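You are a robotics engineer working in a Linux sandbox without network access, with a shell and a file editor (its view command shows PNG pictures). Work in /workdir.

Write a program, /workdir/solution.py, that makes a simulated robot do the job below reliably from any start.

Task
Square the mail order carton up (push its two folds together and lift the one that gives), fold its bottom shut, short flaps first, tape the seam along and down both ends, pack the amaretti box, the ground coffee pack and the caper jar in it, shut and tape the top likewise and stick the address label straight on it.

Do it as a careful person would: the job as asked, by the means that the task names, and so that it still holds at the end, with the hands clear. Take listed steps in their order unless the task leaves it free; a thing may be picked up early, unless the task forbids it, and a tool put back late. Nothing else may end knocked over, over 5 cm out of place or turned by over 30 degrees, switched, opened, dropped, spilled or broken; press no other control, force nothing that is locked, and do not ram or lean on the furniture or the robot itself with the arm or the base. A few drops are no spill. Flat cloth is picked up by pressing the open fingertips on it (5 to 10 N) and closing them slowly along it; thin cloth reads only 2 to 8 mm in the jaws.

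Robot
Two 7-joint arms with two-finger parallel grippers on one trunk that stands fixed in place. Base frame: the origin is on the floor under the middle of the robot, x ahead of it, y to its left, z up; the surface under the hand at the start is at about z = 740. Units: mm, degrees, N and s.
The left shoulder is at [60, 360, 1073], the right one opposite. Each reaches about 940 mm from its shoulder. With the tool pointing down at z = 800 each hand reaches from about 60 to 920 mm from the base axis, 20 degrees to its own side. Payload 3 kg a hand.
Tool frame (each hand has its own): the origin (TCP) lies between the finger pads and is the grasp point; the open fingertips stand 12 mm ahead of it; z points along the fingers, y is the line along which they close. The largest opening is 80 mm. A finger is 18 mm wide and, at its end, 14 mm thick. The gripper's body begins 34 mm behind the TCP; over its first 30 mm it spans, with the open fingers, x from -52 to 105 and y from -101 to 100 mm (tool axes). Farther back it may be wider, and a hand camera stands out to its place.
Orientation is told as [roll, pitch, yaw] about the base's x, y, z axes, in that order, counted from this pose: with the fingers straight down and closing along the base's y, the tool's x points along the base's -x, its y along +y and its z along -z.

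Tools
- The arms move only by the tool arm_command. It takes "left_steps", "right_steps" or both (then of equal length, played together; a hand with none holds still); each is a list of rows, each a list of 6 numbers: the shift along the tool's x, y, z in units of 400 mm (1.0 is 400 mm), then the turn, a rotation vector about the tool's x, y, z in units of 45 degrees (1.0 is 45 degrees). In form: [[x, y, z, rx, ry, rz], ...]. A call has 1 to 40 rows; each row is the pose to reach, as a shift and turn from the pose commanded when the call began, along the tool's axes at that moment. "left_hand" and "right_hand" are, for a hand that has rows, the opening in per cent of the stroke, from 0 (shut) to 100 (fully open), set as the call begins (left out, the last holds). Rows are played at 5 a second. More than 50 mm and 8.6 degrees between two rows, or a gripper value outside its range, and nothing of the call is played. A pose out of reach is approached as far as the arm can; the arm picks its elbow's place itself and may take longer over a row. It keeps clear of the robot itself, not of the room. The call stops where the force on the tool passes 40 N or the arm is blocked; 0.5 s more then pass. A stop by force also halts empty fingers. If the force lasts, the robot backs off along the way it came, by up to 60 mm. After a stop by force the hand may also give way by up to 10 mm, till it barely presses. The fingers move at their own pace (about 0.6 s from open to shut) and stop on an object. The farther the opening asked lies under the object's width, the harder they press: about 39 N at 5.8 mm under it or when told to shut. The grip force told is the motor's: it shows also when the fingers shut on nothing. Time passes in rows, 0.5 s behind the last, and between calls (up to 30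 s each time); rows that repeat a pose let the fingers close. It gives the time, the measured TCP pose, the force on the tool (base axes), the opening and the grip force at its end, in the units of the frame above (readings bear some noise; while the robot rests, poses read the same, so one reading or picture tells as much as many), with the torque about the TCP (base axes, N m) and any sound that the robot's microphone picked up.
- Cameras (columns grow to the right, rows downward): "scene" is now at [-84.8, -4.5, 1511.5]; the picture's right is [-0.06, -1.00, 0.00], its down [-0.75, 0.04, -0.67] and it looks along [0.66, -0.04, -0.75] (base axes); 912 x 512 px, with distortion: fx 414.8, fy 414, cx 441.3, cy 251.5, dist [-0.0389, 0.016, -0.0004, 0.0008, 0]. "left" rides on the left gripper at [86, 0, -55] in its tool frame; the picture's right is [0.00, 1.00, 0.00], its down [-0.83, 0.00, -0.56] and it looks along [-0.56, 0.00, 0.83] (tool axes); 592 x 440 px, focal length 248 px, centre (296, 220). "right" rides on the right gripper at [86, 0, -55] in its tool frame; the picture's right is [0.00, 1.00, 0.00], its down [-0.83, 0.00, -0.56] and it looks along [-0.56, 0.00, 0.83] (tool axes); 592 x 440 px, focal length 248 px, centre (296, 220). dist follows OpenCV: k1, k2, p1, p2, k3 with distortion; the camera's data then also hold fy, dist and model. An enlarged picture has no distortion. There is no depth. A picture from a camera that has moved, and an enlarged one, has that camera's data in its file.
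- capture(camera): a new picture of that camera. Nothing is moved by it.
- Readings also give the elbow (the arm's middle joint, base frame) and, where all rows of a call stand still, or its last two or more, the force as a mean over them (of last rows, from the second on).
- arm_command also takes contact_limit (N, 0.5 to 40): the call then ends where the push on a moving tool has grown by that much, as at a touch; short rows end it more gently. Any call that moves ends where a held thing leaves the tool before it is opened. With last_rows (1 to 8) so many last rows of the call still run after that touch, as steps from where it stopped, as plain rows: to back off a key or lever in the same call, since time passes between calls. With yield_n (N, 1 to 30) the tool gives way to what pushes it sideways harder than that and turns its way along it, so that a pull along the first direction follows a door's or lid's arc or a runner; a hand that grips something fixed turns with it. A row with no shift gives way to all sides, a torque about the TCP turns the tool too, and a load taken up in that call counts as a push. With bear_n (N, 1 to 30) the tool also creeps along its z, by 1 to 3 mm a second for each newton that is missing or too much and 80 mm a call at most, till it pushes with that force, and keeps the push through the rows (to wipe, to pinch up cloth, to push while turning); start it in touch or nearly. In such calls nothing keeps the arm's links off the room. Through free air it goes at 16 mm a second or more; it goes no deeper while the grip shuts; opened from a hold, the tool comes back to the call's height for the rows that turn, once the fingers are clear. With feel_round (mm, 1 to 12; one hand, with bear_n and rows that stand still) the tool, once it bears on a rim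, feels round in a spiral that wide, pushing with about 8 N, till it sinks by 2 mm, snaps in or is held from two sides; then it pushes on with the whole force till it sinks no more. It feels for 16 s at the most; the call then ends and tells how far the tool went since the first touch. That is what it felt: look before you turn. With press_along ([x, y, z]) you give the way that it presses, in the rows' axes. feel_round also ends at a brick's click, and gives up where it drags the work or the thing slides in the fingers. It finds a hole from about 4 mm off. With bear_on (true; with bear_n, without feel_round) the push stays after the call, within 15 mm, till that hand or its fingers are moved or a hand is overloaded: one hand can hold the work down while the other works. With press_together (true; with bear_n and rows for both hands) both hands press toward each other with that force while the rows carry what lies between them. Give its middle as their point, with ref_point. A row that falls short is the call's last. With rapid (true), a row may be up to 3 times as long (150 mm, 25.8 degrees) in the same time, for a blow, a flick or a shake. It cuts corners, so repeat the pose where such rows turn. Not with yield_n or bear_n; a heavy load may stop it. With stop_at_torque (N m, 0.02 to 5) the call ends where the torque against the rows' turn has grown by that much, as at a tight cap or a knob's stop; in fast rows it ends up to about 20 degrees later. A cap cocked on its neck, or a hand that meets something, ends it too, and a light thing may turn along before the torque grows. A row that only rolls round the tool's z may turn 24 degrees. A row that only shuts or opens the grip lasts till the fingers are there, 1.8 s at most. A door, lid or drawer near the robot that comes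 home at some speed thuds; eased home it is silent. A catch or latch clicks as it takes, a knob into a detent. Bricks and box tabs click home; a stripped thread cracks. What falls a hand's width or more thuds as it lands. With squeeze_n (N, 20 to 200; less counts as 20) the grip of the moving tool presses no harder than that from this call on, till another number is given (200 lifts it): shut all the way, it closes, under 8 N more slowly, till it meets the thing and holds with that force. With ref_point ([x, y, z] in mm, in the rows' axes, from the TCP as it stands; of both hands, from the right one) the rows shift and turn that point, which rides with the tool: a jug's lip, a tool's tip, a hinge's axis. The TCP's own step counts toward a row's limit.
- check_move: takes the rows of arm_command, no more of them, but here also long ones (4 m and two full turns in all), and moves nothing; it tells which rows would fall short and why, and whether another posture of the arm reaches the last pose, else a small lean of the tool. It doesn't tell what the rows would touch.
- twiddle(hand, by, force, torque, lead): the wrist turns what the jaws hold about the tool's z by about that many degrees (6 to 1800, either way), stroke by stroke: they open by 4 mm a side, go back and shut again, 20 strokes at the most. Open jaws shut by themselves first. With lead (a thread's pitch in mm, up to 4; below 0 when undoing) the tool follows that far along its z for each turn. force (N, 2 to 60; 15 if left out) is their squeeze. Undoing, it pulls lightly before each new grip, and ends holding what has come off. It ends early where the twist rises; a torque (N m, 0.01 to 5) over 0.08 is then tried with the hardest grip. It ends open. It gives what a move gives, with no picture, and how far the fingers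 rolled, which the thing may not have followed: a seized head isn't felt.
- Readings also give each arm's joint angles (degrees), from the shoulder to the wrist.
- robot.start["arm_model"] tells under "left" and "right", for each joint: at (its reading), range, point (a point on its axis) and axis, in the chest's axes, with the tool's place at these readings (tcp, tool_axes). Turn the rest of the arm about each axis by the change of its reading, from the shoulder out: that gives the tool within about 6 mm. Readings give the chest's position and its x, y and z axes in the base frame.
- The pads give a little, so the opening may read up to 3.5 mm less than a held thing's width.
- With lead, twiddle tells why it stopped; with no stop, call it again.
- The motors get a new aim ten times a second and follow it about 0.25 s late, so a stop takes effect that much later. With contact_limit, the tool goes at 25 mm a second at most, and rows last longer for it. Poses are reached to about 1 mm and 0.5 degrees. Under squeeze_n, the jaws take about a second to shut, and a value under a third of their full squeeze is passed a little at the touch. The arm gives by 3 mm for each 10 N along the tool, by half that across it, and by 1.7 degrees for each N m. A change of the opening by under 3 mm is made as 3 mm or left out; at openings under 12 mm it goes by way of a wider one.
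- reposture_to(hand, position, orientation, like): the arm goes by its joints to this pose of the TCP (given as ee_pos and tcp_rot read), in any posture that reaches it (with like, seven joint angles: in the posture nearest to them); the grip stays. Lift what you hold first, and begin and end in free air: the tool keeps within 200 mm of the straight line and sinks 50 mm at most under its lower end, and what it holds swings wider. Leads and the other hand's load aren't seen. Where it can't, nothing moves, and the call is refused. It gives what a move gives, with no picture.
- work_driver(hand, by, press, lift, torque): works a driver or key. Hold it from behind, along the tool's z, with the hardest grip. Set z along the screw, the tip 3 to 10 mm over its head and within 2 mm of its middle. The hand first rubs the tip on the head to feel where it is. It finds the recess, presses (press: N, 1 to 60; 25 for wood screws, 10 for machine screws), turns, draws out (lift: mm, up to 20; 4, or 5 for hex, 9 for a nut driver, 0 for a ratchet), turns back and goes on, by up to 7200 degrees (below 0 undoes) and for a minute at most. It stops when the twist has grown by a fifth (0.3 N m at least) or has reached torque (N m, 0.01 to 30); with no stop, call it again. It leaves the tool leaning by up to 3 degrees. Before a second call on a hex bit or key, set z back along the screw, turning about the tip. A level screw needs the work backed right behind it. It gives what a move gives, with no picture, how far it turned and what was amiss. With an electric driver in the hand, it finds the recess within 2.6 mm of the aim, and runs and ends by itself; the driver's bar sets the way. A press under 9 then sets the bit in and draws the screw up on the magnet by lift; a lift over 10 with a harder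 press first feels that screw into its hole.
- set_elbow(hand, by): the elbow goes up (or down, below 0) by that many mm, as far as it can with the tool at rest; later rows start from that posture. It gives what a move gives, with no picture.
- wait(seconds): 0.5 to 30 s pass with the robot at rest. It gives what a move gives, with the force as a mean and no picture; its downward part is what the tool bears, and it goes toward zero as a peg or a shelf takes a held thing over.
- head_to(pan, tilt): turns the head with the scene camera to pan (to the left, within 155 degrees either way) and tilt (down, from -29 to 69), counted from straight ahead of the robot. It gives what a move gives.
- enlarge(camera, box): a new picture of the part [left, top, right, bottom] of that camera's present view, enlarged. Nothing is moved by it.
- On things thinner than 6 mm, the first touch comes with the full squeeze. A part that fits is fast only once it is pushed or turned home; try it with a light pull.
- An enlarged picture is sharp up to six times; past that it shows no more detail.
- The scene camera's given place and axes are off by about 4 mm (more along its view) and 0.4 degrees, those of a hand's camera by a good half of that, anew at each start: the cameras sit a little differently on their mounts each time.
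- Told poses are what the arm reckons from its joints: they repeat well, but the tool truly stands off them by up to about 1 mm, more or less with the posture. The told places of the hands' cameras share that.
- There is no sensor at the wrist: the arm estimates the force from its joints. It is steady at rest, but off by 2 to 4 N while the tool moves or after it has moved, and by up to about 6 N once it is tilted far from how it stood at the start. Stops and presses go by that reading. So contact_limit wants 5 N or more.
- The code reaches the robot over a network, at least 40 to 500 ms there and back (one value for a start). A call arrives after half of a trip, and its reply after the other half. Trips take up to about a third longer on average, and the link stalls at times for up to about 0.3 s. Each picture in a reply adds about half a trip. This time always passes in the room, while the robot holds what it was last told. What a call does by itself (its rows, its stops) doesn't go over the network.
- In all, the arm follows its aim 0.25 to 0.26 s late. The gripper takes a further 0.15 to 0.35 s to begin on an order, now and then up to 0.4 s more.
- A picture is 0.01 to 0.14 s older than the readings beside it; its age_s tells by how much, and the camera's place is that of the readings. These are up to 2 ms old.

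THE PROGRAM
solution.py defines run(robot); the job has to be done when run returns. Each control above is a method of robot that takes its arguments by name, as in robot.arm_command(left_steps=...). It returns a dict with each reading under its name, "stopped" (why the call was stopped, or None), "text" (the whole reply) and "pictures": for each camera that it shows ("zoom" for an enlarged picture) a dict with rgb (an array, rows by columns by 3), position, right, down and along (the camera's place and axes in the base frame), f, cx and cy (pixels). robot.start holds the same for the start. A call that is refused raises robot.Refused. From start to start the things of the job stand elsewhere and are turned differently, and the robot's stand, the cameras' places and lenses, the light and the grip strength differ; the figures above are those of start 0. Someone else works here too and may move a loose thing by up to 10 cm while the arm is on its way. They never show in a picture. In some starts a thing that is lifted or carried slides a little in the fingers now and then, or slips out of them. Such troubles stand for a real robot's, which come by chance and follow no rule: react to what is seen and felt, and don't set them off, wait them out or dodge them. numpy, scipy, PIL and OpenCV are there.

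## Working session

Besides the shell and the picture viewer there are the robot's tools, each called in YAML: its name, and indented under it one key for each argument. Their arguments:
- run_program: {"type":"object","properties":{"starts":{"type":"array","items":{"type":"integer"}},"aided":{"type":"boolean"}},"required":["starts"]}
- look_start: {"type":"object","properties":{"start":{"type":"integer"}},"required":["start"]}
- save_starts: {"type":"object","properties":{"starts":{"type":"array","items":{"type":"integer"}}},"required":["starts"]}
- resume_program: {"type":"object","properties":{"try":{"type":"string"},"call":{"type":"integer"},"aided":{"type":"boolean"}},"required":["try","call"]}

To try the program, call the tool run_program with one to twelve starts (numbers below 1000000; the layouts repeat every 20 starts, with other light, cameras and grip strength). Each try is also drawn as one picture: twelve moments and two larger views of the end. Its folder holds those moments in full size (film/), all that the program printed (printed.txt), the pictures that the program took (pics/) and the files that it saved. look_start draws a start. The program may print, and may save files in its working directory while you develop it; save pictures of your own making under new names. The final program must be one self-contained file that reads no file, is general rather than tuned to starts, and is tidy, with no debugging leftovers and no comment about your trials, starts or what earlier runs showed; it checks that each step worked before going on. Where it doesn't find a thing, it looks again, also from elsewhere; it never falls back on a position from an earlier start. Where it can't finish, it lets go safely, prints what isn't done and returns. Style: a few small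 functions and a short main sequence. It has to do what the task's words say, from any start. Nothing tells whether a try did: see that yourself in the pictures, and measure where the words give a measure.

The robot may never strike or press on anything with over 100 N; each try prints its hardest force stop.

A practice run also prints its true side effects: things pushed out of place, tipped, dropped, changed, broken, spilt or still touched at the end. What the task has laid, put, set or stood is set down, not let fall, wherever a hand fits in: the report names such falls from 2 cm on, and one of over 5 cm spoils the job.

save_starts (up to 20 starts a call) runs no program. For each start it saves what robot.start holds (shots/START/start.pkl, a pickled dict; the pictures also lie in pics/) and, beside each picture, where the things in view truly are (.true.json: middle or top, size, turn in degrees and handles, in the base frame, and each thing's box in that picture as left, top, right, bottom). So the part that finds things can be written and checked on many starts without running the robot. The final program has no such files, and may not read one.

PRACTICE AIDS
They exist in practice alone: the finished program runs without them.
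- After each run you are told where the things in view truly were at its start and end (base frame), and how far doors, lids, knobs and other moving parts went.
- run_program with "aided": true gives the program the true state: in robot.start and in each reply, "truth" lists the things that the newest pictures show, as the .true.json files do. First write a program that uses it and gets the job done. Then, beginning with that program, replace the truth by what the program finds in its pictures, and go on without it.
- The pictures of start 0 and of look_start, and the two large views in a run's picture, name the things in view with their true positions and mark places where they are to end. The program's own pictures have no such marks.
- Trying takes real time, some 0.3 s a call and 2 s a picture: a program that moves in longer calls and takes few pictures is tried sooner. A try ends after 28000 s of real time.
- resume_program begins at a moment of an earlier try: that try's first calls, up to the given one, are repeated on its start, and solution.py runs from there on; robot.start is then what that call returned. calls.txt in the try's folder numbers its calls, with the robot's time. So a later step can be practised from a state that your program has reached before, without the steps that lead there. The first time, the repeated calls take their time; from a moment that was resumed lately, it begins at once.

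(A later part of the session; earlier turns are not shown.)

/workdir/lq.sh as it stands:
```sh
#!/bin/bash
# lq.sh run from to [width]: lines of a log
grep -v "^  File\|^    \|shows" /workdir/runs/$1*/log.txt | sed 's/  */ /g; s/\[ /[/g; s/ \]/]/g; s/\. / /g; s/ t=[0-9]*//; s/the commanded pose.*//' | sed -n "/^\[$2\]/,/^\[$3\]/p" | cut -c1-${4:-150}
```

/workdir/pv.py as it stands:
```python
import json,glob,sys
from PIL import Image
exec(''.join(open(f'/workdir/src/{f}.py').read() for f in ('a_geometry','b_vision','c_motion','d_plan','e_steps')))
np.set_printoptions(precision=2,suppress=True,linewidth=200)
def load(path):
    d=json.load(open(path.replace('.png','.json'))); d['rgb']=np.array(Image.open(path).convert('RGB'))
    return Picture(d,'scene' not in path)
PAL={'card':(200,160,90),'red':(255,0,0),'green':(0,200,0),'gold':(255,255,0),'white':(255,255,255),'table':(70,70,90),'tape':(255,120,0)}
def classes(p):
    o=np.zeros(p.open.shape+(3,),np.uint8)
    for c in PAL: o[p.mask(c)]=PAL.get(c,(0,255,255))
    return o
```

View /workdir/v/m.png

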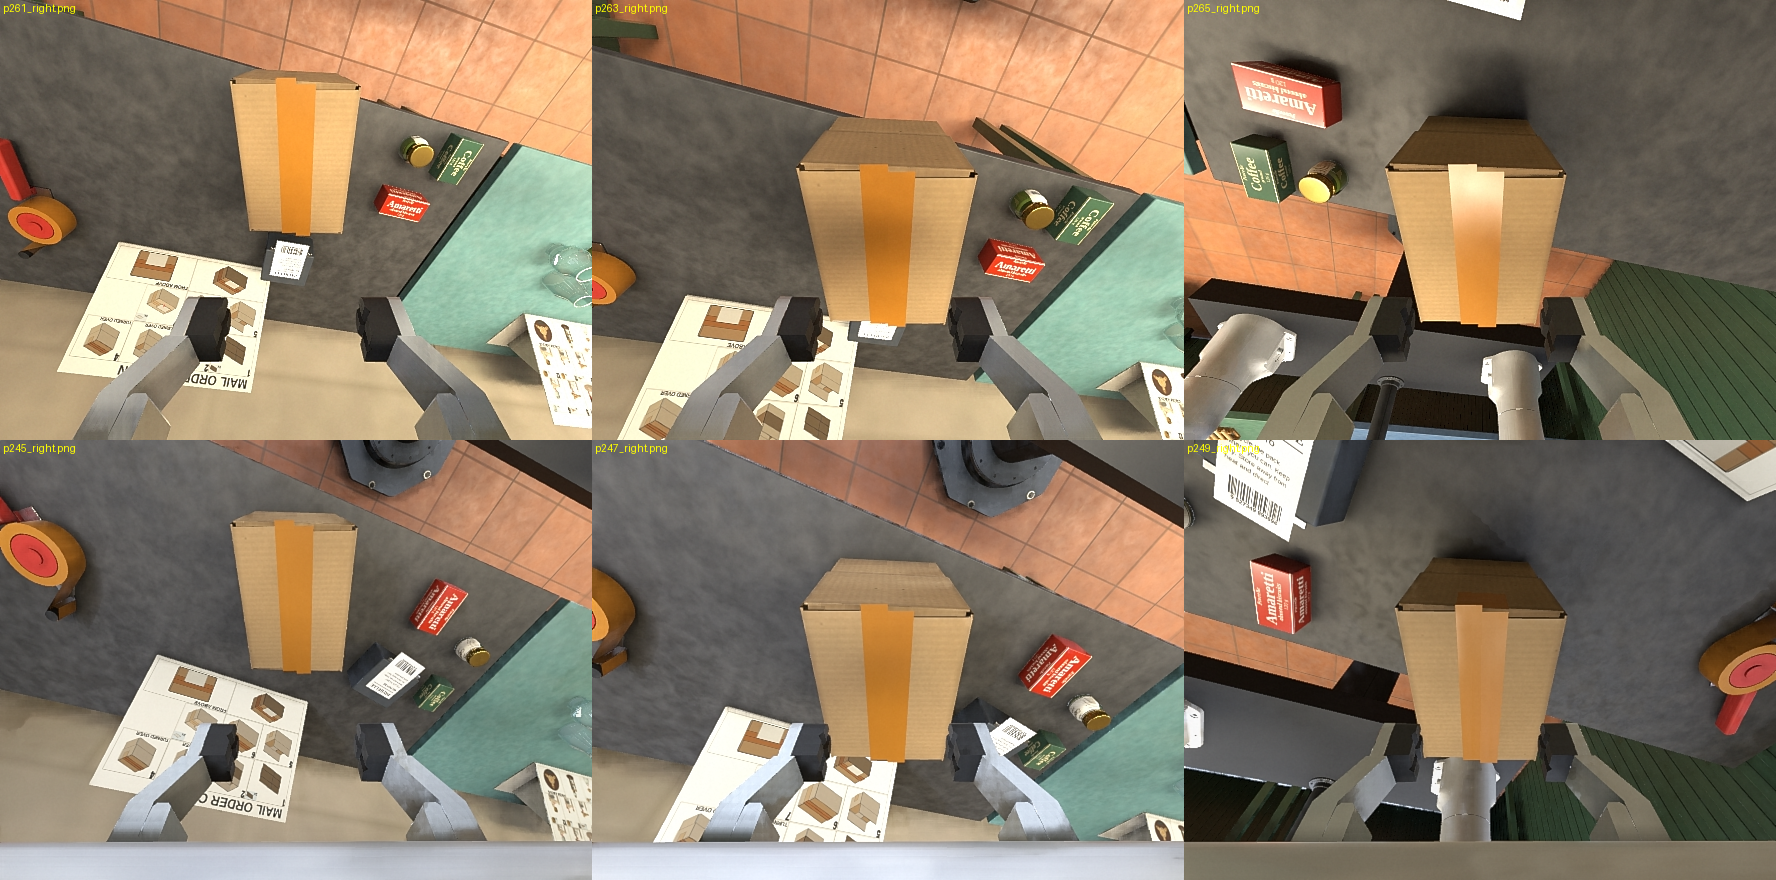

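```bash
cd /workdir; ./lq.sh 084_start71 174 260 230 | cut -c1-230 | awk 'NR<22 || NR%2==0' | head -90
```

```text
[174] picture right bbf=88 btf=0 bw=92 fbf=88 ftf=1 lbf=96 ltf=-1 lw=87 rbf=97 I[618.0, -112.0, 921.0] -166.0 
[175] using_gun:1167 r p[834.7 -662 838.4] r[0 -18 2] F[0.9 -1 -4.2] T[-15 39 -15] o22.1 g20 e1131 
[176] run_tape:1238 r p[784.3 -71.2 1134.9] r[1 72 -75] F[-2.5 -1 -3.6] T[11 20 -16] o22.1 g20 e1204 
[177] run_tape:1239 r p[783.4 -71.1 1061.6] r[1 72 -75] F[-1.5 -0.7 -4.1] T[19 27 -3] o22.1 g20 e1194 
[178] run_tape:1240 r p[775.1 -73.5 1061.9] r[1 72 -75] F[-1.5 -0.9 -4.7] T[15 20 -26] o22.1 g20 e1209 
 push -1.2 at (116, -48, 0) [15.5 0 0.]
[179] run_tape:1240 r p[774.3 -73.4 1061.8] r[1 72 -75] F[-1.8 -0.9 -4.5] T[17 22 -28] o22.1 g19 e1210 
 push -1.3 at (116, -48, 0) [14 0 0.]
[180] run_tape:1240 r p[772.7 -74 1062.2] r[1 72 -75] F[-1.7 -0.6 -4.1] T[14 28 -21] o22.1 g20 e1213 
 push -1.5 at (116, -48, 0) [12.5 0 0.]
[181] run_tape:1240 r p[771.3 -74.7 1061.8] r[1 72 -75] F[-2.6 -0.5 -5.1] T[21 26 -19] o22.1 g20 e1216 
 push -1.7 at (116, -48, 0) [11 0 0.]
[182] run_tape:1240 r p[769.9 -75.3 1061.3] r[1 72 -75] F[-2.7 -0.8 -5.] T[14 31 -23] o22.1 g20 e1218 
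 push -2.0 at (116, -48, 0) [9.5 0 0.]
[183] run_tape:1240 r p[768.3 -75.3 1060.9] r[1 72 -75] F[-1.5 -0.7 -5.1] T[19 26 -8] o22.1 g20 e1220 
 push -1.3 at (116, -48, 0) [8 0 0.]
[184] run_tape:1240 r p[767.5 -75.4 1061.7] r[2 72 -74] F[0.7 0.7 -5.] T[24 -15 -16] o22.1 g20 e1222 
 push 1.0 at (116, -48, 0) [6.5 0 0.]
[185] run_tape:1240 r p[766.1 -75.9 1061.3] r[3 72 -73] F[1.6 1 -4.6] T[16 -17 -10] o22.1 g19 e1224 
 push 1.4 at (116, -48, 0) [5 0 0.]
[186] run_tape:1240 r p[764.9 -76.4 1061.7] r[4 72 -73] F[2.1 1.4 -4.8] T[29 -28 -6] o22.1 g20 e1226 
 push 2.1 at (116, -48, 0) [3.5 0 0.]
 push 2.6 at (116, -48, 0) [2 0 0.]
 push 2.2 at (116, -40, 0) [0.9 0 0.]
 push 1.9 at (116, -31, 0) [-0.5 0 0.]
 push 2.0 at (116, -22, 0) [-2 0 0.]
 push 2.2 at (116, -13, 0) [-3.5 0 0.]
[193] run_tape:1242 r p[713.5 -88.8 1132.5] r[29 70 -48] F[-1.4 -0.7 -4.6] T[18 24 -18] o22.1 g19 e1306 
[194] run_tape:1242 r p[713.2 -88.6 1131.7] r[29 70 -48] F[-1.7 -0.6 -4.5] T[13 26 -19] o22.1 g19 e1306 
[195] run_tape:1242 r p[712.8 -88.5 1130.6] r[29 70 -48] F[-1.1 -0.4 -4.5] T[8 26 -16] o22.1 g19 e1307 
[196] run_tape:1242 r p[713.1 -87.2 1129.4] r[30 69 -48] F[-0.8 -2.2 -4.2] T[22 21 -15] o22.1 g19 e1306 
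[197] run_tape:1242 r p[713.6 -88.5 1126.9] r[30 69 -48] F[-0.6 -2.6 -3.9] T[14 33 -5] o22.1 g20 e1305 
[198] run_tape:1242 r p[713.3 -88.5 1125.9] r[30 69 -48] F[-0.8 -2.4 -3.9] T[12 29 -4] o22.1 g20 e1305 
[199] run_tape:1242 r p[712.9 -88.4 1124.9] r[30 69 -48] F[-0.6 -2.2 -2.9] T[9 28 1] o22.1 g20 e1305 
[200] run_tape:1242 r p[712.7 -88.7 1123.9] r[30 69 -48] F[-0.4 -2.1 -0.1] T[9 22 1] o22.1 g19 e1305 
[201] run_tape:1242 r p[712.8 -88.6 1123.3] r[30 69 -48] F[-0.2 -1.8 1.7] T[2 17 1] o22.1 g20 e1305 
[202] run_tape:1242 r p[712.8 -88.6 1123.3] r[30 69 -48] F[-0.2 -1.8 2.3] T[4 17 1] o22.1 g20 e1305 
[203] run_tape:1242 r p[712.8 -88.6 1123.3] r[30 69 -48] F[-0.1 -1.8 2.4] T[4 17 2] o22.1 g20 e1305 
[204] run_tape:1242 r p[712.8 -88.6 1123.3] r[30 69 -48] F[-0.1 -1.8 2.4] T[4 16 1] o22.1 g20 e1305 
[205] run_tape:1242 r p[707.7 -90.2 1123.2] r[30 69 -47] F[-0.7 -0.3 3.9] T[12 19 -7] o22.1 g19 e1309 
[206] run_tape:1242 r p[701.6 -91.9 1123.] r[31 69 -47] F[-1.6 0 3.7] T[12 22 -16] o22.1 g20 e1313 
[207] run_tape:1242 r p[695.5 -93.1 1123.4] r[31 69 -47] F[-1.4 0.5 2.8] T[32 8 -21] o22.1 g20 e1318 
[208] run_tape:1243 r p[681.5 -96.7 1123.3] r[31 69 -47] F[-0.3 0.2 5.4] T[24 6 -8] o22.1 g20 e1328 
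[210] run_tape:1245 l p[506.7 35.6 1027.8] r[0 0 14] F[0.6 2.1 0.8] T[-12 10 -6] o80.0 g0 e1382 
[212] run_tape:1247 l p[622.5 -18.1 989.9] r[0 -40 -76] F[-0.1 0.8 -0.6] T[5 8 1] o80.0 g0 e1302 
[214] run_tape:1249 l p[629.7 -47.8 943.3] r[0 -40 -76] F[-0.4 2.5 10.9] T[-25 34 -12] o80.0 g0 e1272 
[216] run_tape:1250 r p[365.9 -175.7 1059.7] r[75 38 -9] F[-1.6 -1.4 -3.9] T[10 39 -15] o22.1 g19 e1390 
 push 2.6 at (-122, -9, 62) [-21 0 -0.7]
 push 2.9 at (-122, -9, 62) [-19.5 0 -0.7]
 push 2.7 at (-122, -9, 62) [-18 0 -0.7]
 push 3.1 at (-122, -9, 62) [-16.5 0 -0.7]
 push 3.1 at (-122, -9, 62) [-15 0 -0.7]
 push 2.5 at (-122, -9, 62) [-13.5 0 -0.7]
 push 2.7 at (-122, -9, 62) [-12 0 -0.7]
 push 2.6 at (-122, -9, 62) [-10.5 0 -0.7]
 push 2.8 at (-122, -9, 62) [-9 0 -0.7]
 push 3.5 at (-122, -9, 62) [-7.5 0 -0.7]
 push 3.7 at (-122, -9, 62) [-6 0 -0.7]
 push 3.6 at (-122, -9, 62) [-4.5 0 -0.7]
 push 5.2 at (-122, -9, 62) [-3 0 -0.7]
 push 5.7 at (-122, -9, 62) [-1.5 0 -0.7]
 push 6.5 at (-122, -9, 62) [0 0 -0.7]
 push 7.1 at (-122, -9, 62) [1.2 0 -0.7]
 push 5.7 at (-122, -17, 62) [2 0 -0.7]
 push 5.8 at (-122, -25, 62) [3.5 0 -0.7]
 push 5.5 at (-122, -33, 62) [5 0 -0.7]
 push 5.6 at (-122, -41, 62) [6.5 0 -0.7]
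 push 4.9 at (-122, -49, 62) [8 0 -0.7]
[242] run_tape:1255 r p[429.3 -160.2 1053.5] r[59 58 -22] F[-1.7 -0.4 -4.] T[8 37 -10] o22.4 g19 e1399 
[244] run_tape:1257 l p[629.9 -27.2 967.7] r[0 -40 -76] F[0.3 2.9 0.4] T[-28 13 -21] o80.0 g0 e1288 
[246] rest:493 l p[448.7 419.9 1101.1] r[0 0 0] F[1.4 0 0.8] T[15 15 -11] o80.0 g0 e1353 [-138 40 137 141 -28 73 15] 
[248] return_gun:1153 r p[833.2 -662.4 797.9] r[0 -18 2] F[0.7 -1.2 -3.2] T[-4 41 -12] o22.1 g20 e1113 
[250] release_gun:1095 r p[833.9 -662 768.9] r[0 -18 2] F[0.2 -0.7 2.1] T[10 4 -3] o51.8 g0 e1088 
[252] grasp_gun:1087 r p[748.9 -664.2 828.6] r[0 -18 2] F[1.1 -0.4 0.7] T[5 11 12] o57.9 g0 e1218 
[254] grasp_gun:1089 r p[748.7 -664.7 768.8] r[0 -18 2] F[0.2 -0.9 0.1] T[-12 -7 4] o22.1 g20 e1181 
[256] release_gun:1095 r p[793.6 -682.2 768.1] r[0 -18 2] F[1.2 -1 0.6] T[11 5 19] o51.8 g0 e1131 
[258] rest:493 r p[449.8 -560.1 1097.6] r[0 -1 0] F[1.6 0 1.5] T[16 10 -8] o51.8 g0 e1392 [4 -24 -28 136 -12 64 -17] 
[260] picture right bbf=90 btf=0 bw=92 fbf=90 ftf=1 lbf=90 lw=87 rbf=90 rtf=0 rw=87 C[616.5 -111.5 871.] yaw 14.2 
```

```bash
cd /workdir; cat tnear.py; python3 tnear.py '084_*'; cat src/c_motion.py
```

```text
from pv import *
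import re
rows=[]
for f in sorted(glob.glob(sys.argv[1]+'/log.txt')):
    log=open(f).read()
    for part in log.split('\n== ')[1:]:
        st=part.split('\n')[0]
        if not st.startswith('tape'): continue
        m=re.search(r'saw carton \((\S+) (\S+) (\S+)\)',part); t=re.findall(r'push (\S+) at \(-122, -49, (\d+)\)',part)
        if not m or not t: continue
        box=Place(*map(float,m.groups())); r=Roller(None,box,187 if 'bottom' in st else 112); tilt=int(t[0][1])
        es=[offset(r.pose(*pl),tool=HANDLE_END)[0] for pl in ((-141,-9,tilt),(-120,-49,tilt))]
        g=re.findall(r'o2\d\.\d g(\d+)',part)
        rows.append((min(distance(e,(60,-360,1073)) for e in es).round(),distance(es[0][:2],(60,-360)).round(),es[0].round(),f[5:-8],st,tilt,t[0][0],g[:1],'blocked' in part))
for r in sorted(rows,key=lambda r:r[0])[:16]: print(*r)


# ---------------------------------------------------------------- motion

HOME = {LEFT: (np.array([450, 420, 1100]), DOWN), RIGHT: (np.array([450, -560, 1100]), DOWN)}
EASY_POSTURE = [0, -20, 0, 135, 0, 65, 10]  # joint angles with the elbow up
MID_YAW = {LEFT: -65, RIGHT: 55}  # the middle of each wrist's range


def coordinates(hand, pose):
    """A pose as position, lean and yaw; going straight between these keeps the wrist in its range."""
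    position, axes = pose
    hinge = np.cross(-Z, axes[:, 2])
    lean = hinge / max(np.linalg.norm(hinge), 1e-9) * np.degrees(np.arccos(np.clip(-axes[2, 2], -1, 1)))
    return np.r_[position, lean, wrap(rotvec(turn(lean, -1) @ axes @ DOWN)[2], 360, MID_YAW[hand])]


class Robot:
    """The robot's controls, in terms of tool poses (position, axes) in the base frame."""

    def __init__(self, controls):
        self.controls, self.state = controls, controls.start
        self.aim = {hand: self.pose(hand) for hand in SIDE}
        self.camera_error = {hand: np.zeros(3) for hand in SIDE}  # in tool axes

    def call(self, control, **arguments):
        try:
            self.state = {**self.state, **getattr(self.controls, control)(**arguments)}
        except self.controls.Refused as refusal:
            raise Trouble(f"{control} was refused: {refusal}") from refusal

    def read(self, hand, reading):
        return np.array(self.state[f"{hand}_{reading}"], float)

    def pose(self, hand):
        turned = Rotation.from_euler("xyz", self.read(hand, "tcp_rot"), degrees=True).as_matrix()
        return self.read(hand, "ee_pos"), turned @ DOWN

    def force(self, hand):
        self.call("wait", seconds=0.5)
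        return self.read(hand, "ft_force")

    def holds(self, hand):
        return self.read(hand, "finger_force") > 2 and self.read(hand, "opening") > 15

    def picture(self, camera):
        picture = Picture(self.controls.capture(camera=camera)["pictures"][camera], camera in SIDE)
        if camera in SIDE:
            picture.origin -= self.aim[camera][1] @ self.camera_error[camera]
        return picture

    def steps(self, hand, poses):
        position, axes = self.aim[hand]
        rows = [np.r_[(p - position) @ axes / 400, rotvec(axes.T @ a) / 45].tolist() for p, a in poses]
        return {hand + "_steps": rows}

    def reaches(self, hand, *poses):
        return "fall short" not in self.controls.check_move(**self.steps(hand, poses))["text"]

    def play(self, paths, step=45, grip=None, **options):
        """Takes the hands through their poses together, in rows of that step. Tells if a touch ended it."""
        legs = np.array([[coordinates(hand, pose) for pose in (self.aim[hand], *path)] for hand, path in paths.items()])
        rows = []
        for start, end in zip(legs.swapaxes(0, 1), legs.swapaxes(0, 1)[1:]):
            swing = distance(start[:, 3:6], end[:, 3:6]) + abs(start[:, 6] - end[:, 6])
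            count = max(distance(start[:, :3], end[:, :3]).max() / step, swing.max() / np.clip(step / 2, 3, 8), 0.5)
            rows += list(np.linspace(start, end, int(np.ceil(count)) + 1)[1:])
        if grip is not None:
            options.update({hand + "_hand": min(grip / 0.8, 100) for hand in paths})
        for first in range(0, len(rows), 40):
            for index, hand in enumerate(paths):
                poses = [(row[index, :3], turn(row[index, 3:6], 1) @ turn(Z, row[index, 6]) @ DOWN)
                         for row in rows[first:first + 40]]
                options.update(self.steps(hand, poses))
                self.aim[hand] = poses[-1]
            self.call("arm_command", **options)
            short = max(self.settle(hand) for hand in paths)
            if self.state["stopped"]:
                require("contact_limit" in options, f"the arm was stopped: {self.state['stopped']}")
                return True
            if short > 15 and "bear_n" not in options:
                raise OutOfReach("a pose is out of reach")
        return False

    def settle(self, hand):
        """Takes the reached pose for the aim where the arm fell short of it, and tells by how much."""
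        position, axes = self.pose(hand)
        shift, swing = distance(position, self.aim[hand][0]), np.linalg.norm(rotvec(axes.T @ self.aim[hand][1]))
        force, torque = (np.linalg.norm(self.read(hand, "ft_" + load)) for load in ("force", "torque"))
        if self.state["stopped"] or shift > 2.5 + 0.35 * force or swing > 2 + 2 * torque:
            self.aim[hand] = position, axes
            return shift + swing
        return 0

    def move(self, hand, *poses, **options):
        return self.play({hand: poses}, **options)

    def shift(self, hand, by, **options):
        return self.move(hand, offset(self.aim[hand], by), **options)

    def both(self, pose_of, *waypoints, **options):
        return self.play({hand: [pose_of(hand, *point) for point in waypoints] for hand in SIDE}, **options)

    def grip(self, opening, *hands, **options):
        """Sets the opening and tells the narrowest one reached."""
        self.play({hand: [self.aim[hand]] * 8 for hand in hands}, grip=opening, **options)
        return min(self.read(hand, "opening") for hand in hands)

    def rest(self, *hands):
        """Lifts the hands and takes them aside. An arm that falls short, or ends twisted, goes by its joints."""
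        lifted = {hand: offset(self.aim[hand], max(0, 1060 - self.aim[hand][0][2]) * Z) for hand in hands}
        with suppress(OutOfReach):
            self.play({hand: [lifted[hand], HOME[hand]] for hand in hands})
        for hand in hands:
            home, twist = HOME[hand][0], max(abs(self.read(hand, "joint angles")[[2, 4]]))
            if distance(self.aim[hand][0], home) > 10 or twist > 30:
                self.call("reposture_to", hand=hand, position=home.tolist(), orientation=[0, 0, 0], like=EASY_POSTURE)
                self.aim[hand] = self.pose(hand)

    def let_go(self):
        """Opens both hands a little, draws them back along their fingers and takes them aside."""
        for hand in SIDE:
            with suppress(Trouble):
                self.grip(self.read(hand, "opening") + 12, hand)
                self.move(hand, offset(self.aim[hand], 15 * Z, -45 * Z), step=10)
        for hand in SIDE:
            with suppress(Trouble):
                self.rest(hand)


def from_side(place, hand, along, out, up, lean):
    """The pose with the fingertips that far out on the hand's own side, spread lengthwise, leaning in from there."""
    side = SIDE[hand]
    return offset(place.pose(along, side * out, up, yaw=-90 * side, roll=-lean * side), tool=-TIP * Z)
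```

```bash
cd /workdir; ./lq.sh 084_start71 166 173 200; ./lq.sh 084_start71 184 192 200; ./lq.sh 084_start71 226 241 200 | grep -v push; echo; ./lq.sh 084_start41 180 190 200;./lq.sh 084_start41 219 231 200 | grep -v push; python3 tnear.py 'runs/084_*'
```

```text
[166] drag_gun:1102 r p[749.1 -664.6 769.] r[0 -18 2] F[1 -1.7 0.8] T[26 -6 -5] o22.1 g19 e1177 
[167] release_gun:1095 r p[749 -664.6 769.] r[0 -18 2] F[1.5 -1.1 1.1] T[20 9 -6] o51.8 g0 e1177 
[168] release_gun:1096 r p[748.8 -664.3 829.] r[0 -18 2] F[0.5 -0.9 1.3] T[3 15 -14] o51.8 g0 e1214 
[169] search:577 r p[783.2 -627.8 1020.3] r[0 0 1] F[1.3 -0.4 1.2] T[8 18 -11] o51.8 g0 e1212 
[170] picture right bbf=88 btf=0 bw=92 fbf=88 ftf=1 lbf=96 ltf=-1 lw=87 rbf=97 I[618.0, -113.0, 921.0] -166.0 
 saw tape gun (873.7 -644.4 1.9) err 1.7 -0.4 -0.1 match 0.73
[171] grasp_gun:1087 r p[834.7 -662.1 828.5] r[0 -18 2] F[1.3 -0.3 -0.4] T[10 7 1] o57.9 g0 e1128 
[172] grasp_gun:1088 r p[835.5 -661.9 769.2] r[0 -18 2] F[0.3 -1.3 2.2] T[11 8 16] o57.9 g0 e1082 
[173] grasp_gun:1089 r p[834.8 -662.2 768.7] r[0 -18 2] F[-0.4 -1.5 2.2] T[26 -6 23] o22.1 g19 e1082 
[184] run_tape:1240 r p[767.5 -75.4 1061.7] r[2 72 -74] F[0.7 0.7 -5.] T[24 -15 -16] o22.1 g20 e1222 
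 push 1.0 at (116, -48, 0) [6.5 0 0.]
[185] run_tape:1240 r p[766.1 -75.9 1061.3] r[3 72 -73] F[1.6 1 -4.6] T[16 -17 -10] o22.1 g19 e1224 
 push 1.4 at (116, -48, 0) [5 0 0.]
[186] run_tape:1240 r p[764.9 -76.4 1061.7] r[4 72 -73] F[2.1 1.4 -4.8] T[29 -28 -6] o22.1 g20 e1226 
 push 2.1 at (116, -48, 0) [3.5 0 0.]
[187] run_tape:1240 r p[763.5 -76.6 1061.1] r[4 72 -73] F[2.3 1.4 -4.] T[29 -41 -1] o22.1 g20 e1228 
 push 2.6 at (116, -48, 0) [2 0 0.]
[188] run_tape:1240 r p[762.4 -76.8 1069.4] r[3 72 -73] F[1.1 1.5 -4.] T[10 -46 -23] o22.4 g19 e1232 
 push 2.2 at (116, -40, 0) [0.9 0 0.]
[189] run_tape:1240 r p[761.3 -77.4 1078.5] r[3 72 -73] F[1.2 -0.2 -3.3] T[15 -41 -23] o22.4 g19 e1235 
 push 1.9 at (116, -31, 0) [-0.5 0 0.]
[190] run_tape:1240 r p[759.5 -78.2 1087.2] r[4 72 -73] F[2.2 0.2 -4.6] T[19 -31 -11] o22.4 g19 e1241 
 push 2.0 at (116, -22, 0) [-2 0 0.]
[191] run_tape:1240 r p[758.5 -78.9 1096.2] r[4 72 -73] F[1.4 1.2 -5.1] T[24 -41 -22] o22.7 g20 e1244 
 push 2.2 at (116, -13, 0) [-3.5 0 0.]
[192] run_tape:1241 r p[713.4 -88.8 1132.6] r[29 70 -48] F[-1.4 -0.6 -4.6] T[17 25 -16] o22.1 g20 e1306 
[226] run_tape:1253 r p[345.2 -181.1 1032.9] r[80 26 -6] F[-2.5 -0.5 -4.5] T[-9 33 -17] o22.1 g19 e1390 
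[227] run_tape:1253 r p[347.2 -180.2 1032.3] r[80 26 -6] F[-2.1 -0.5 -4.] T[-16 34 -14] o22.1 g20 e1392 
[228] run_tape:1253 r p[347.8 -180.4 1032.8] r[80 26 -6] F[-2.4 -0.8 -4.2] T[-16 34 -17] o22.1 g20 e1392 
[229] run_tape:1253 r p[349.8 -179.5 1032.7] r[80 26 -6] F[-2.6 -1.2 -3.8] T[-17 51 -16] o22.1 g19 e1393 
[230] run_tape:1253 r p[351.3 -179.9 1032.2] r[80 26 -6] F[-2.5 -1.4 -3.9] T[-23 55 -14] o22.1 g19 e1392 
[231] run_tape:1253 r p[352.3 -179 1032.5] r[80 26 -6] F[-2.9 -1.6 -4.3] T[-12 48 -20] o22.1 g20 e1393 
[232] run_tape:1253 r p[354.1 -178.6 1032.] r[80 27 -6] F[-4.5 -1.9 -4.] T[-10 66 -15] o22.1 g19 e1393 
[233] run_tape:1253 r p[354.5 -178.8 1032.3] r[80 27 -6] F[-5.2 -1.8 -4.1] T[-9 69 -20] o22.1 g20 e1393 
[234] run_tape:1253 r p[356.1 -178.1 1032.5] r[80 27 -6] F[-6.2 -1.9 -3.7] T[-22 72 -25] o22.1 g20 e1393 
[235] run_tape:1253 r p[358.1 -178.2 1032.1] r[80 27 -6] F[-7.2 -0.6 -3.5] T[-15 80 -34] o22.4 g20 e1395 
[236] run_tape:1253 r p[358.8 -177.8 1025.] r[80 27 -6] F[-5.1 -0.3 -2.8] T[-9 78 -14] o22.7 g19 e1395 
[237] run_tape:1253 r p[359.7 -177.9 1016.7] r[80 27 -6] F[-5 -0.6 -3.] T[-16 80 -11] o22.7 g20 e1398 
[238] run_tape:1253 r p[361.2 -176.4 1008.8] r[80 27 -6] F[-5.1 -0.9 -4.4] T[-5 69 -27] o23.0 g19 e1398 
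[239] run_tape:1253 r p[362.9 -176.4 1000.4] r[80 27 -6] F[-5.5 -0.6 -4.9] T[0 68 -13] o23.0 g19 e1398 
[240] run_tape:1253 r p[364.3 -176.1 992.3] r[80 27 -6] F[-4.5 -1 -4.8] T[-8 60 -16] o23.7 g20 e1398 
[241] run_tape:1254 r p[446.3 -155.2 1055.6] r[59 58 -22] F[-8.2 -1.4 4.1] T[-20 60 -20] o24.0 g19 e1399 

[180] run_tape:1240 r p[623.7 -180 1060.9] r[0 72 -70] F[2.2 0.2 -4.6] T[-28 13 27] o22.1 g20 e1329 
 push 0.1 at (116, -48, 0) [11 0 0.]
[181] run_tape:1240 r p[622.3 -180.8 1061.1] r[0 72 -70] F[2.4 0.4 -4.9] T[-29 13 33] o22.1 g21 e1330 
 push 0.1 at (116, -48, 0) [9.5 0 0.]
[182] run_tape:1240 r p[621.8 -181.4 1061.4] r[1 72 -70] F[5.1 1.4 -4.8] T[-19 -23 34] o22.1 g21 e1330 
 push 2.5 at (116, -48, 0) [8 0 0.]
[183] run_tape:1240 r p[620.3 -181.6 1061.6] r[2 72 -69] F[5.7 1.6 -5.7] T[-11 -46 28] o22.1 g21 e1332 
 push 3.6 at (116, -48, 0) [6.5 0 0.]
[184] run_tape:1240 r p[619 -181.9 1061.2] r[2 72 -68] F[6 2 -5.3] T[-3 -46 30] o22.1 g20 e1333 
 push 3.8 at (116, -48, 0) [5 0 0.]
[185] run_tape:1240 r p[617.6 -182.4 1061.2] r[2 72 -68] F[6.2 2.4 -5.6] T[-2 -54 29] o22.1 g20 e1334 
 push 4.2 at (116, -48, 0) [3.5 0 0.]
[186] run_tape:1240 r p[616.2 -183.6 1069.4] r[3 72 -68] F[6.7 1.8 -4.7] T[-16 -63 24] o22.1 g20 e1336 
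 push 4.5 at (116, -40, 0) [2.4 0 0.]
[187] run_tape:1240 r p[615.7 -184 1078.7] r[2 72 -68] F[6.2 1.8 -4.3] T[-26 -50 27] o22.4 g21 e1340 
 push 3.7 at (116, -31, 0) [1.3 0 0.]
[188] run_tape:1240 r p[614.7 -184.1 1087.6] r[3 72 -68] F[6.2 1.1 -4.3] T[-17 -44 15] o22.4 g21 e1341 
 push 3.6 at (116, -22, 0) [-0.2 0 0.]
[189] run_tape:1240 r p[612.5 -184.7 1096.4] r[3 72 -68] F[5.9 1.1 -5.2] T[-3 -51 15] o22.4 g20 e1345 
 push 3.9 at (116, -13, 0) [-1.7 0 0.]
[190] run_tape:1241 r p[569.4 -200.2 1131.9] r[29 70 -43] F[2.9 0.3 -2.9] T[-51 19 41] o22.1 g21 e1375 
[219] run_tape:1253 r p[240.5 -318.7 1066.8] r[75 38 -3] F[1.1 -1 -3.] T[-63 38 18] o22.1 g21 e1325 
[220] run_tape:1253 r p[241.8 -318 1067.6] r[75 38 -3] F[-0.2 -1.4 -2.6] T[-67 55 22] o22.1 g21 e1324 
[221] run_tape:1253 r p[243.4 -317.4 1066.4] r[75 38 -4] F[-1.6 -1.4 -2.6] T[-68 69 22] o22.1 g21 e1327 
[222] run_tape:1253 r p[244.9 -316.9 1066.9] r[75 38 -4] F[-1.7 -1.7 -2.7] T[-65 70 14] o22.4 g21 e1327 
[223] run_tape:1253 r p[245.5 -316.6 1067.1] r[75 38 -4] F[-1.7 -1.6 -2.7] T[-59 71 16] o22.4 g20 e1328 
[224] run_tape:1253 r p[247.3 -316.3 1067.5] r[75 38 -4] F[-1.8 -1.6 -2.3] T[-62 71 17] o22.7 g21 e1329 
[225] run_tape:1253 r p[248.4 -315 1058.9] r[75 38 -4] F[-0.9 -2.1 -1.6] T[-68 72 34] o22.7 g20 e1333 
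[226] run_tape:1253 r p[250.2 -314.5 1051.3] r[75 38 -4] F[-0.9 -1.5 -1.7] T[-71 66 31] o23.0 g21 e1337 
[227] run_tape:1253 r p[251.3 -314.7 1042.6] r[75 38 -4] F[0 -1.3 -3.] T[-69 60 39] o23.0 g20 e1342 
[228] run_tape:1253 r p[252.9 -314 1035.1] r[75 38 -4] F[-0.5 -0.1 -1.7] T[-63 52 46] o23.4 g20 e1347 
[229] run_tape:1253 r p[254.4 -313.8 1027.5] r[75 38 -4] F[-2.1 -0.5 -1.2] T[-76 58 34] o23.4 g20 e1353 
[230] run_tape:1254 r p[309.3 -293.7 1062.5] r[58 59 -16] F[-7.9 -2.7 8.1] T[-71 65 2] o24.3 g21 e1374 
[231] run_tape:1255 r p[291 -299.9 1060.7] r[59 58 -16] F[2.6 0.5 -3.9] T[-16 36 21] o24.3 g21 e1365 
87.0 86.0 [ 143. -383. 1062.] 084_start57 tape_bottom 68 10.0 ['46'] False
90.0 89.0 [ 149. -355. 1062.] 084_start34 tape_bottom 68 4.8 ['35'] False
107.0 100.0 [ 159. -370. 1034.] 084_start44 tape_bottom 74 6.4 ['37'] False
108.0 88.0 [ 148. -354. 1135.] 084_start41 tape_bottom 50 3.9 ['21'] False
110.0 92.0 [ 152. -356. 1013.] 084_start57 tape_top 62 8.1 ['45'] False
114.0 97.0 [ 156. -346. 1013.] 084_start34 tape_top 62 3.4 ['36'] False
126.0 120.0 [ 180. -351. 1034.] 084_start59 tape_bottom 74 5.4 ['26'] False
127.0 121.0 [ 180. -345. 1034.] 084_start32 tape_bottom 74 4.7 ['26'] False
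127.0 120.0 [ 180. -351. 1034.] 084_start33 tape_bottom 74 9.5 ['37'] False
129.0 123.0 [ 183. -347. 1034.] 084_start46 tape_bottom 74 4.7 ['40'] False
131.0 125.0 [ 184. -344. 1034.] 084_start40 tape_bottom 74 5.8 ['29'] False
145.0 89.0 [ 148. -349.  959.] 084_start44 tape_top 74 4.6 ['37'] False
156.0 106.0 [ 162. -330.  959.] 084_start46 tape_top 74 2.9 ['41'] False
158.0 109.0 [ 164. -327.  959.] 084_start33 tape_top 74 10.8 ['36'] False
161.0 113.0 [ 169. -330.  959.] 084_start32 tape_top 74 5.5 ['27'] False
161.0 113.0 [ 168. -326.  959.] 084_start40 tape_top 74 7.3 ['28'] False
```

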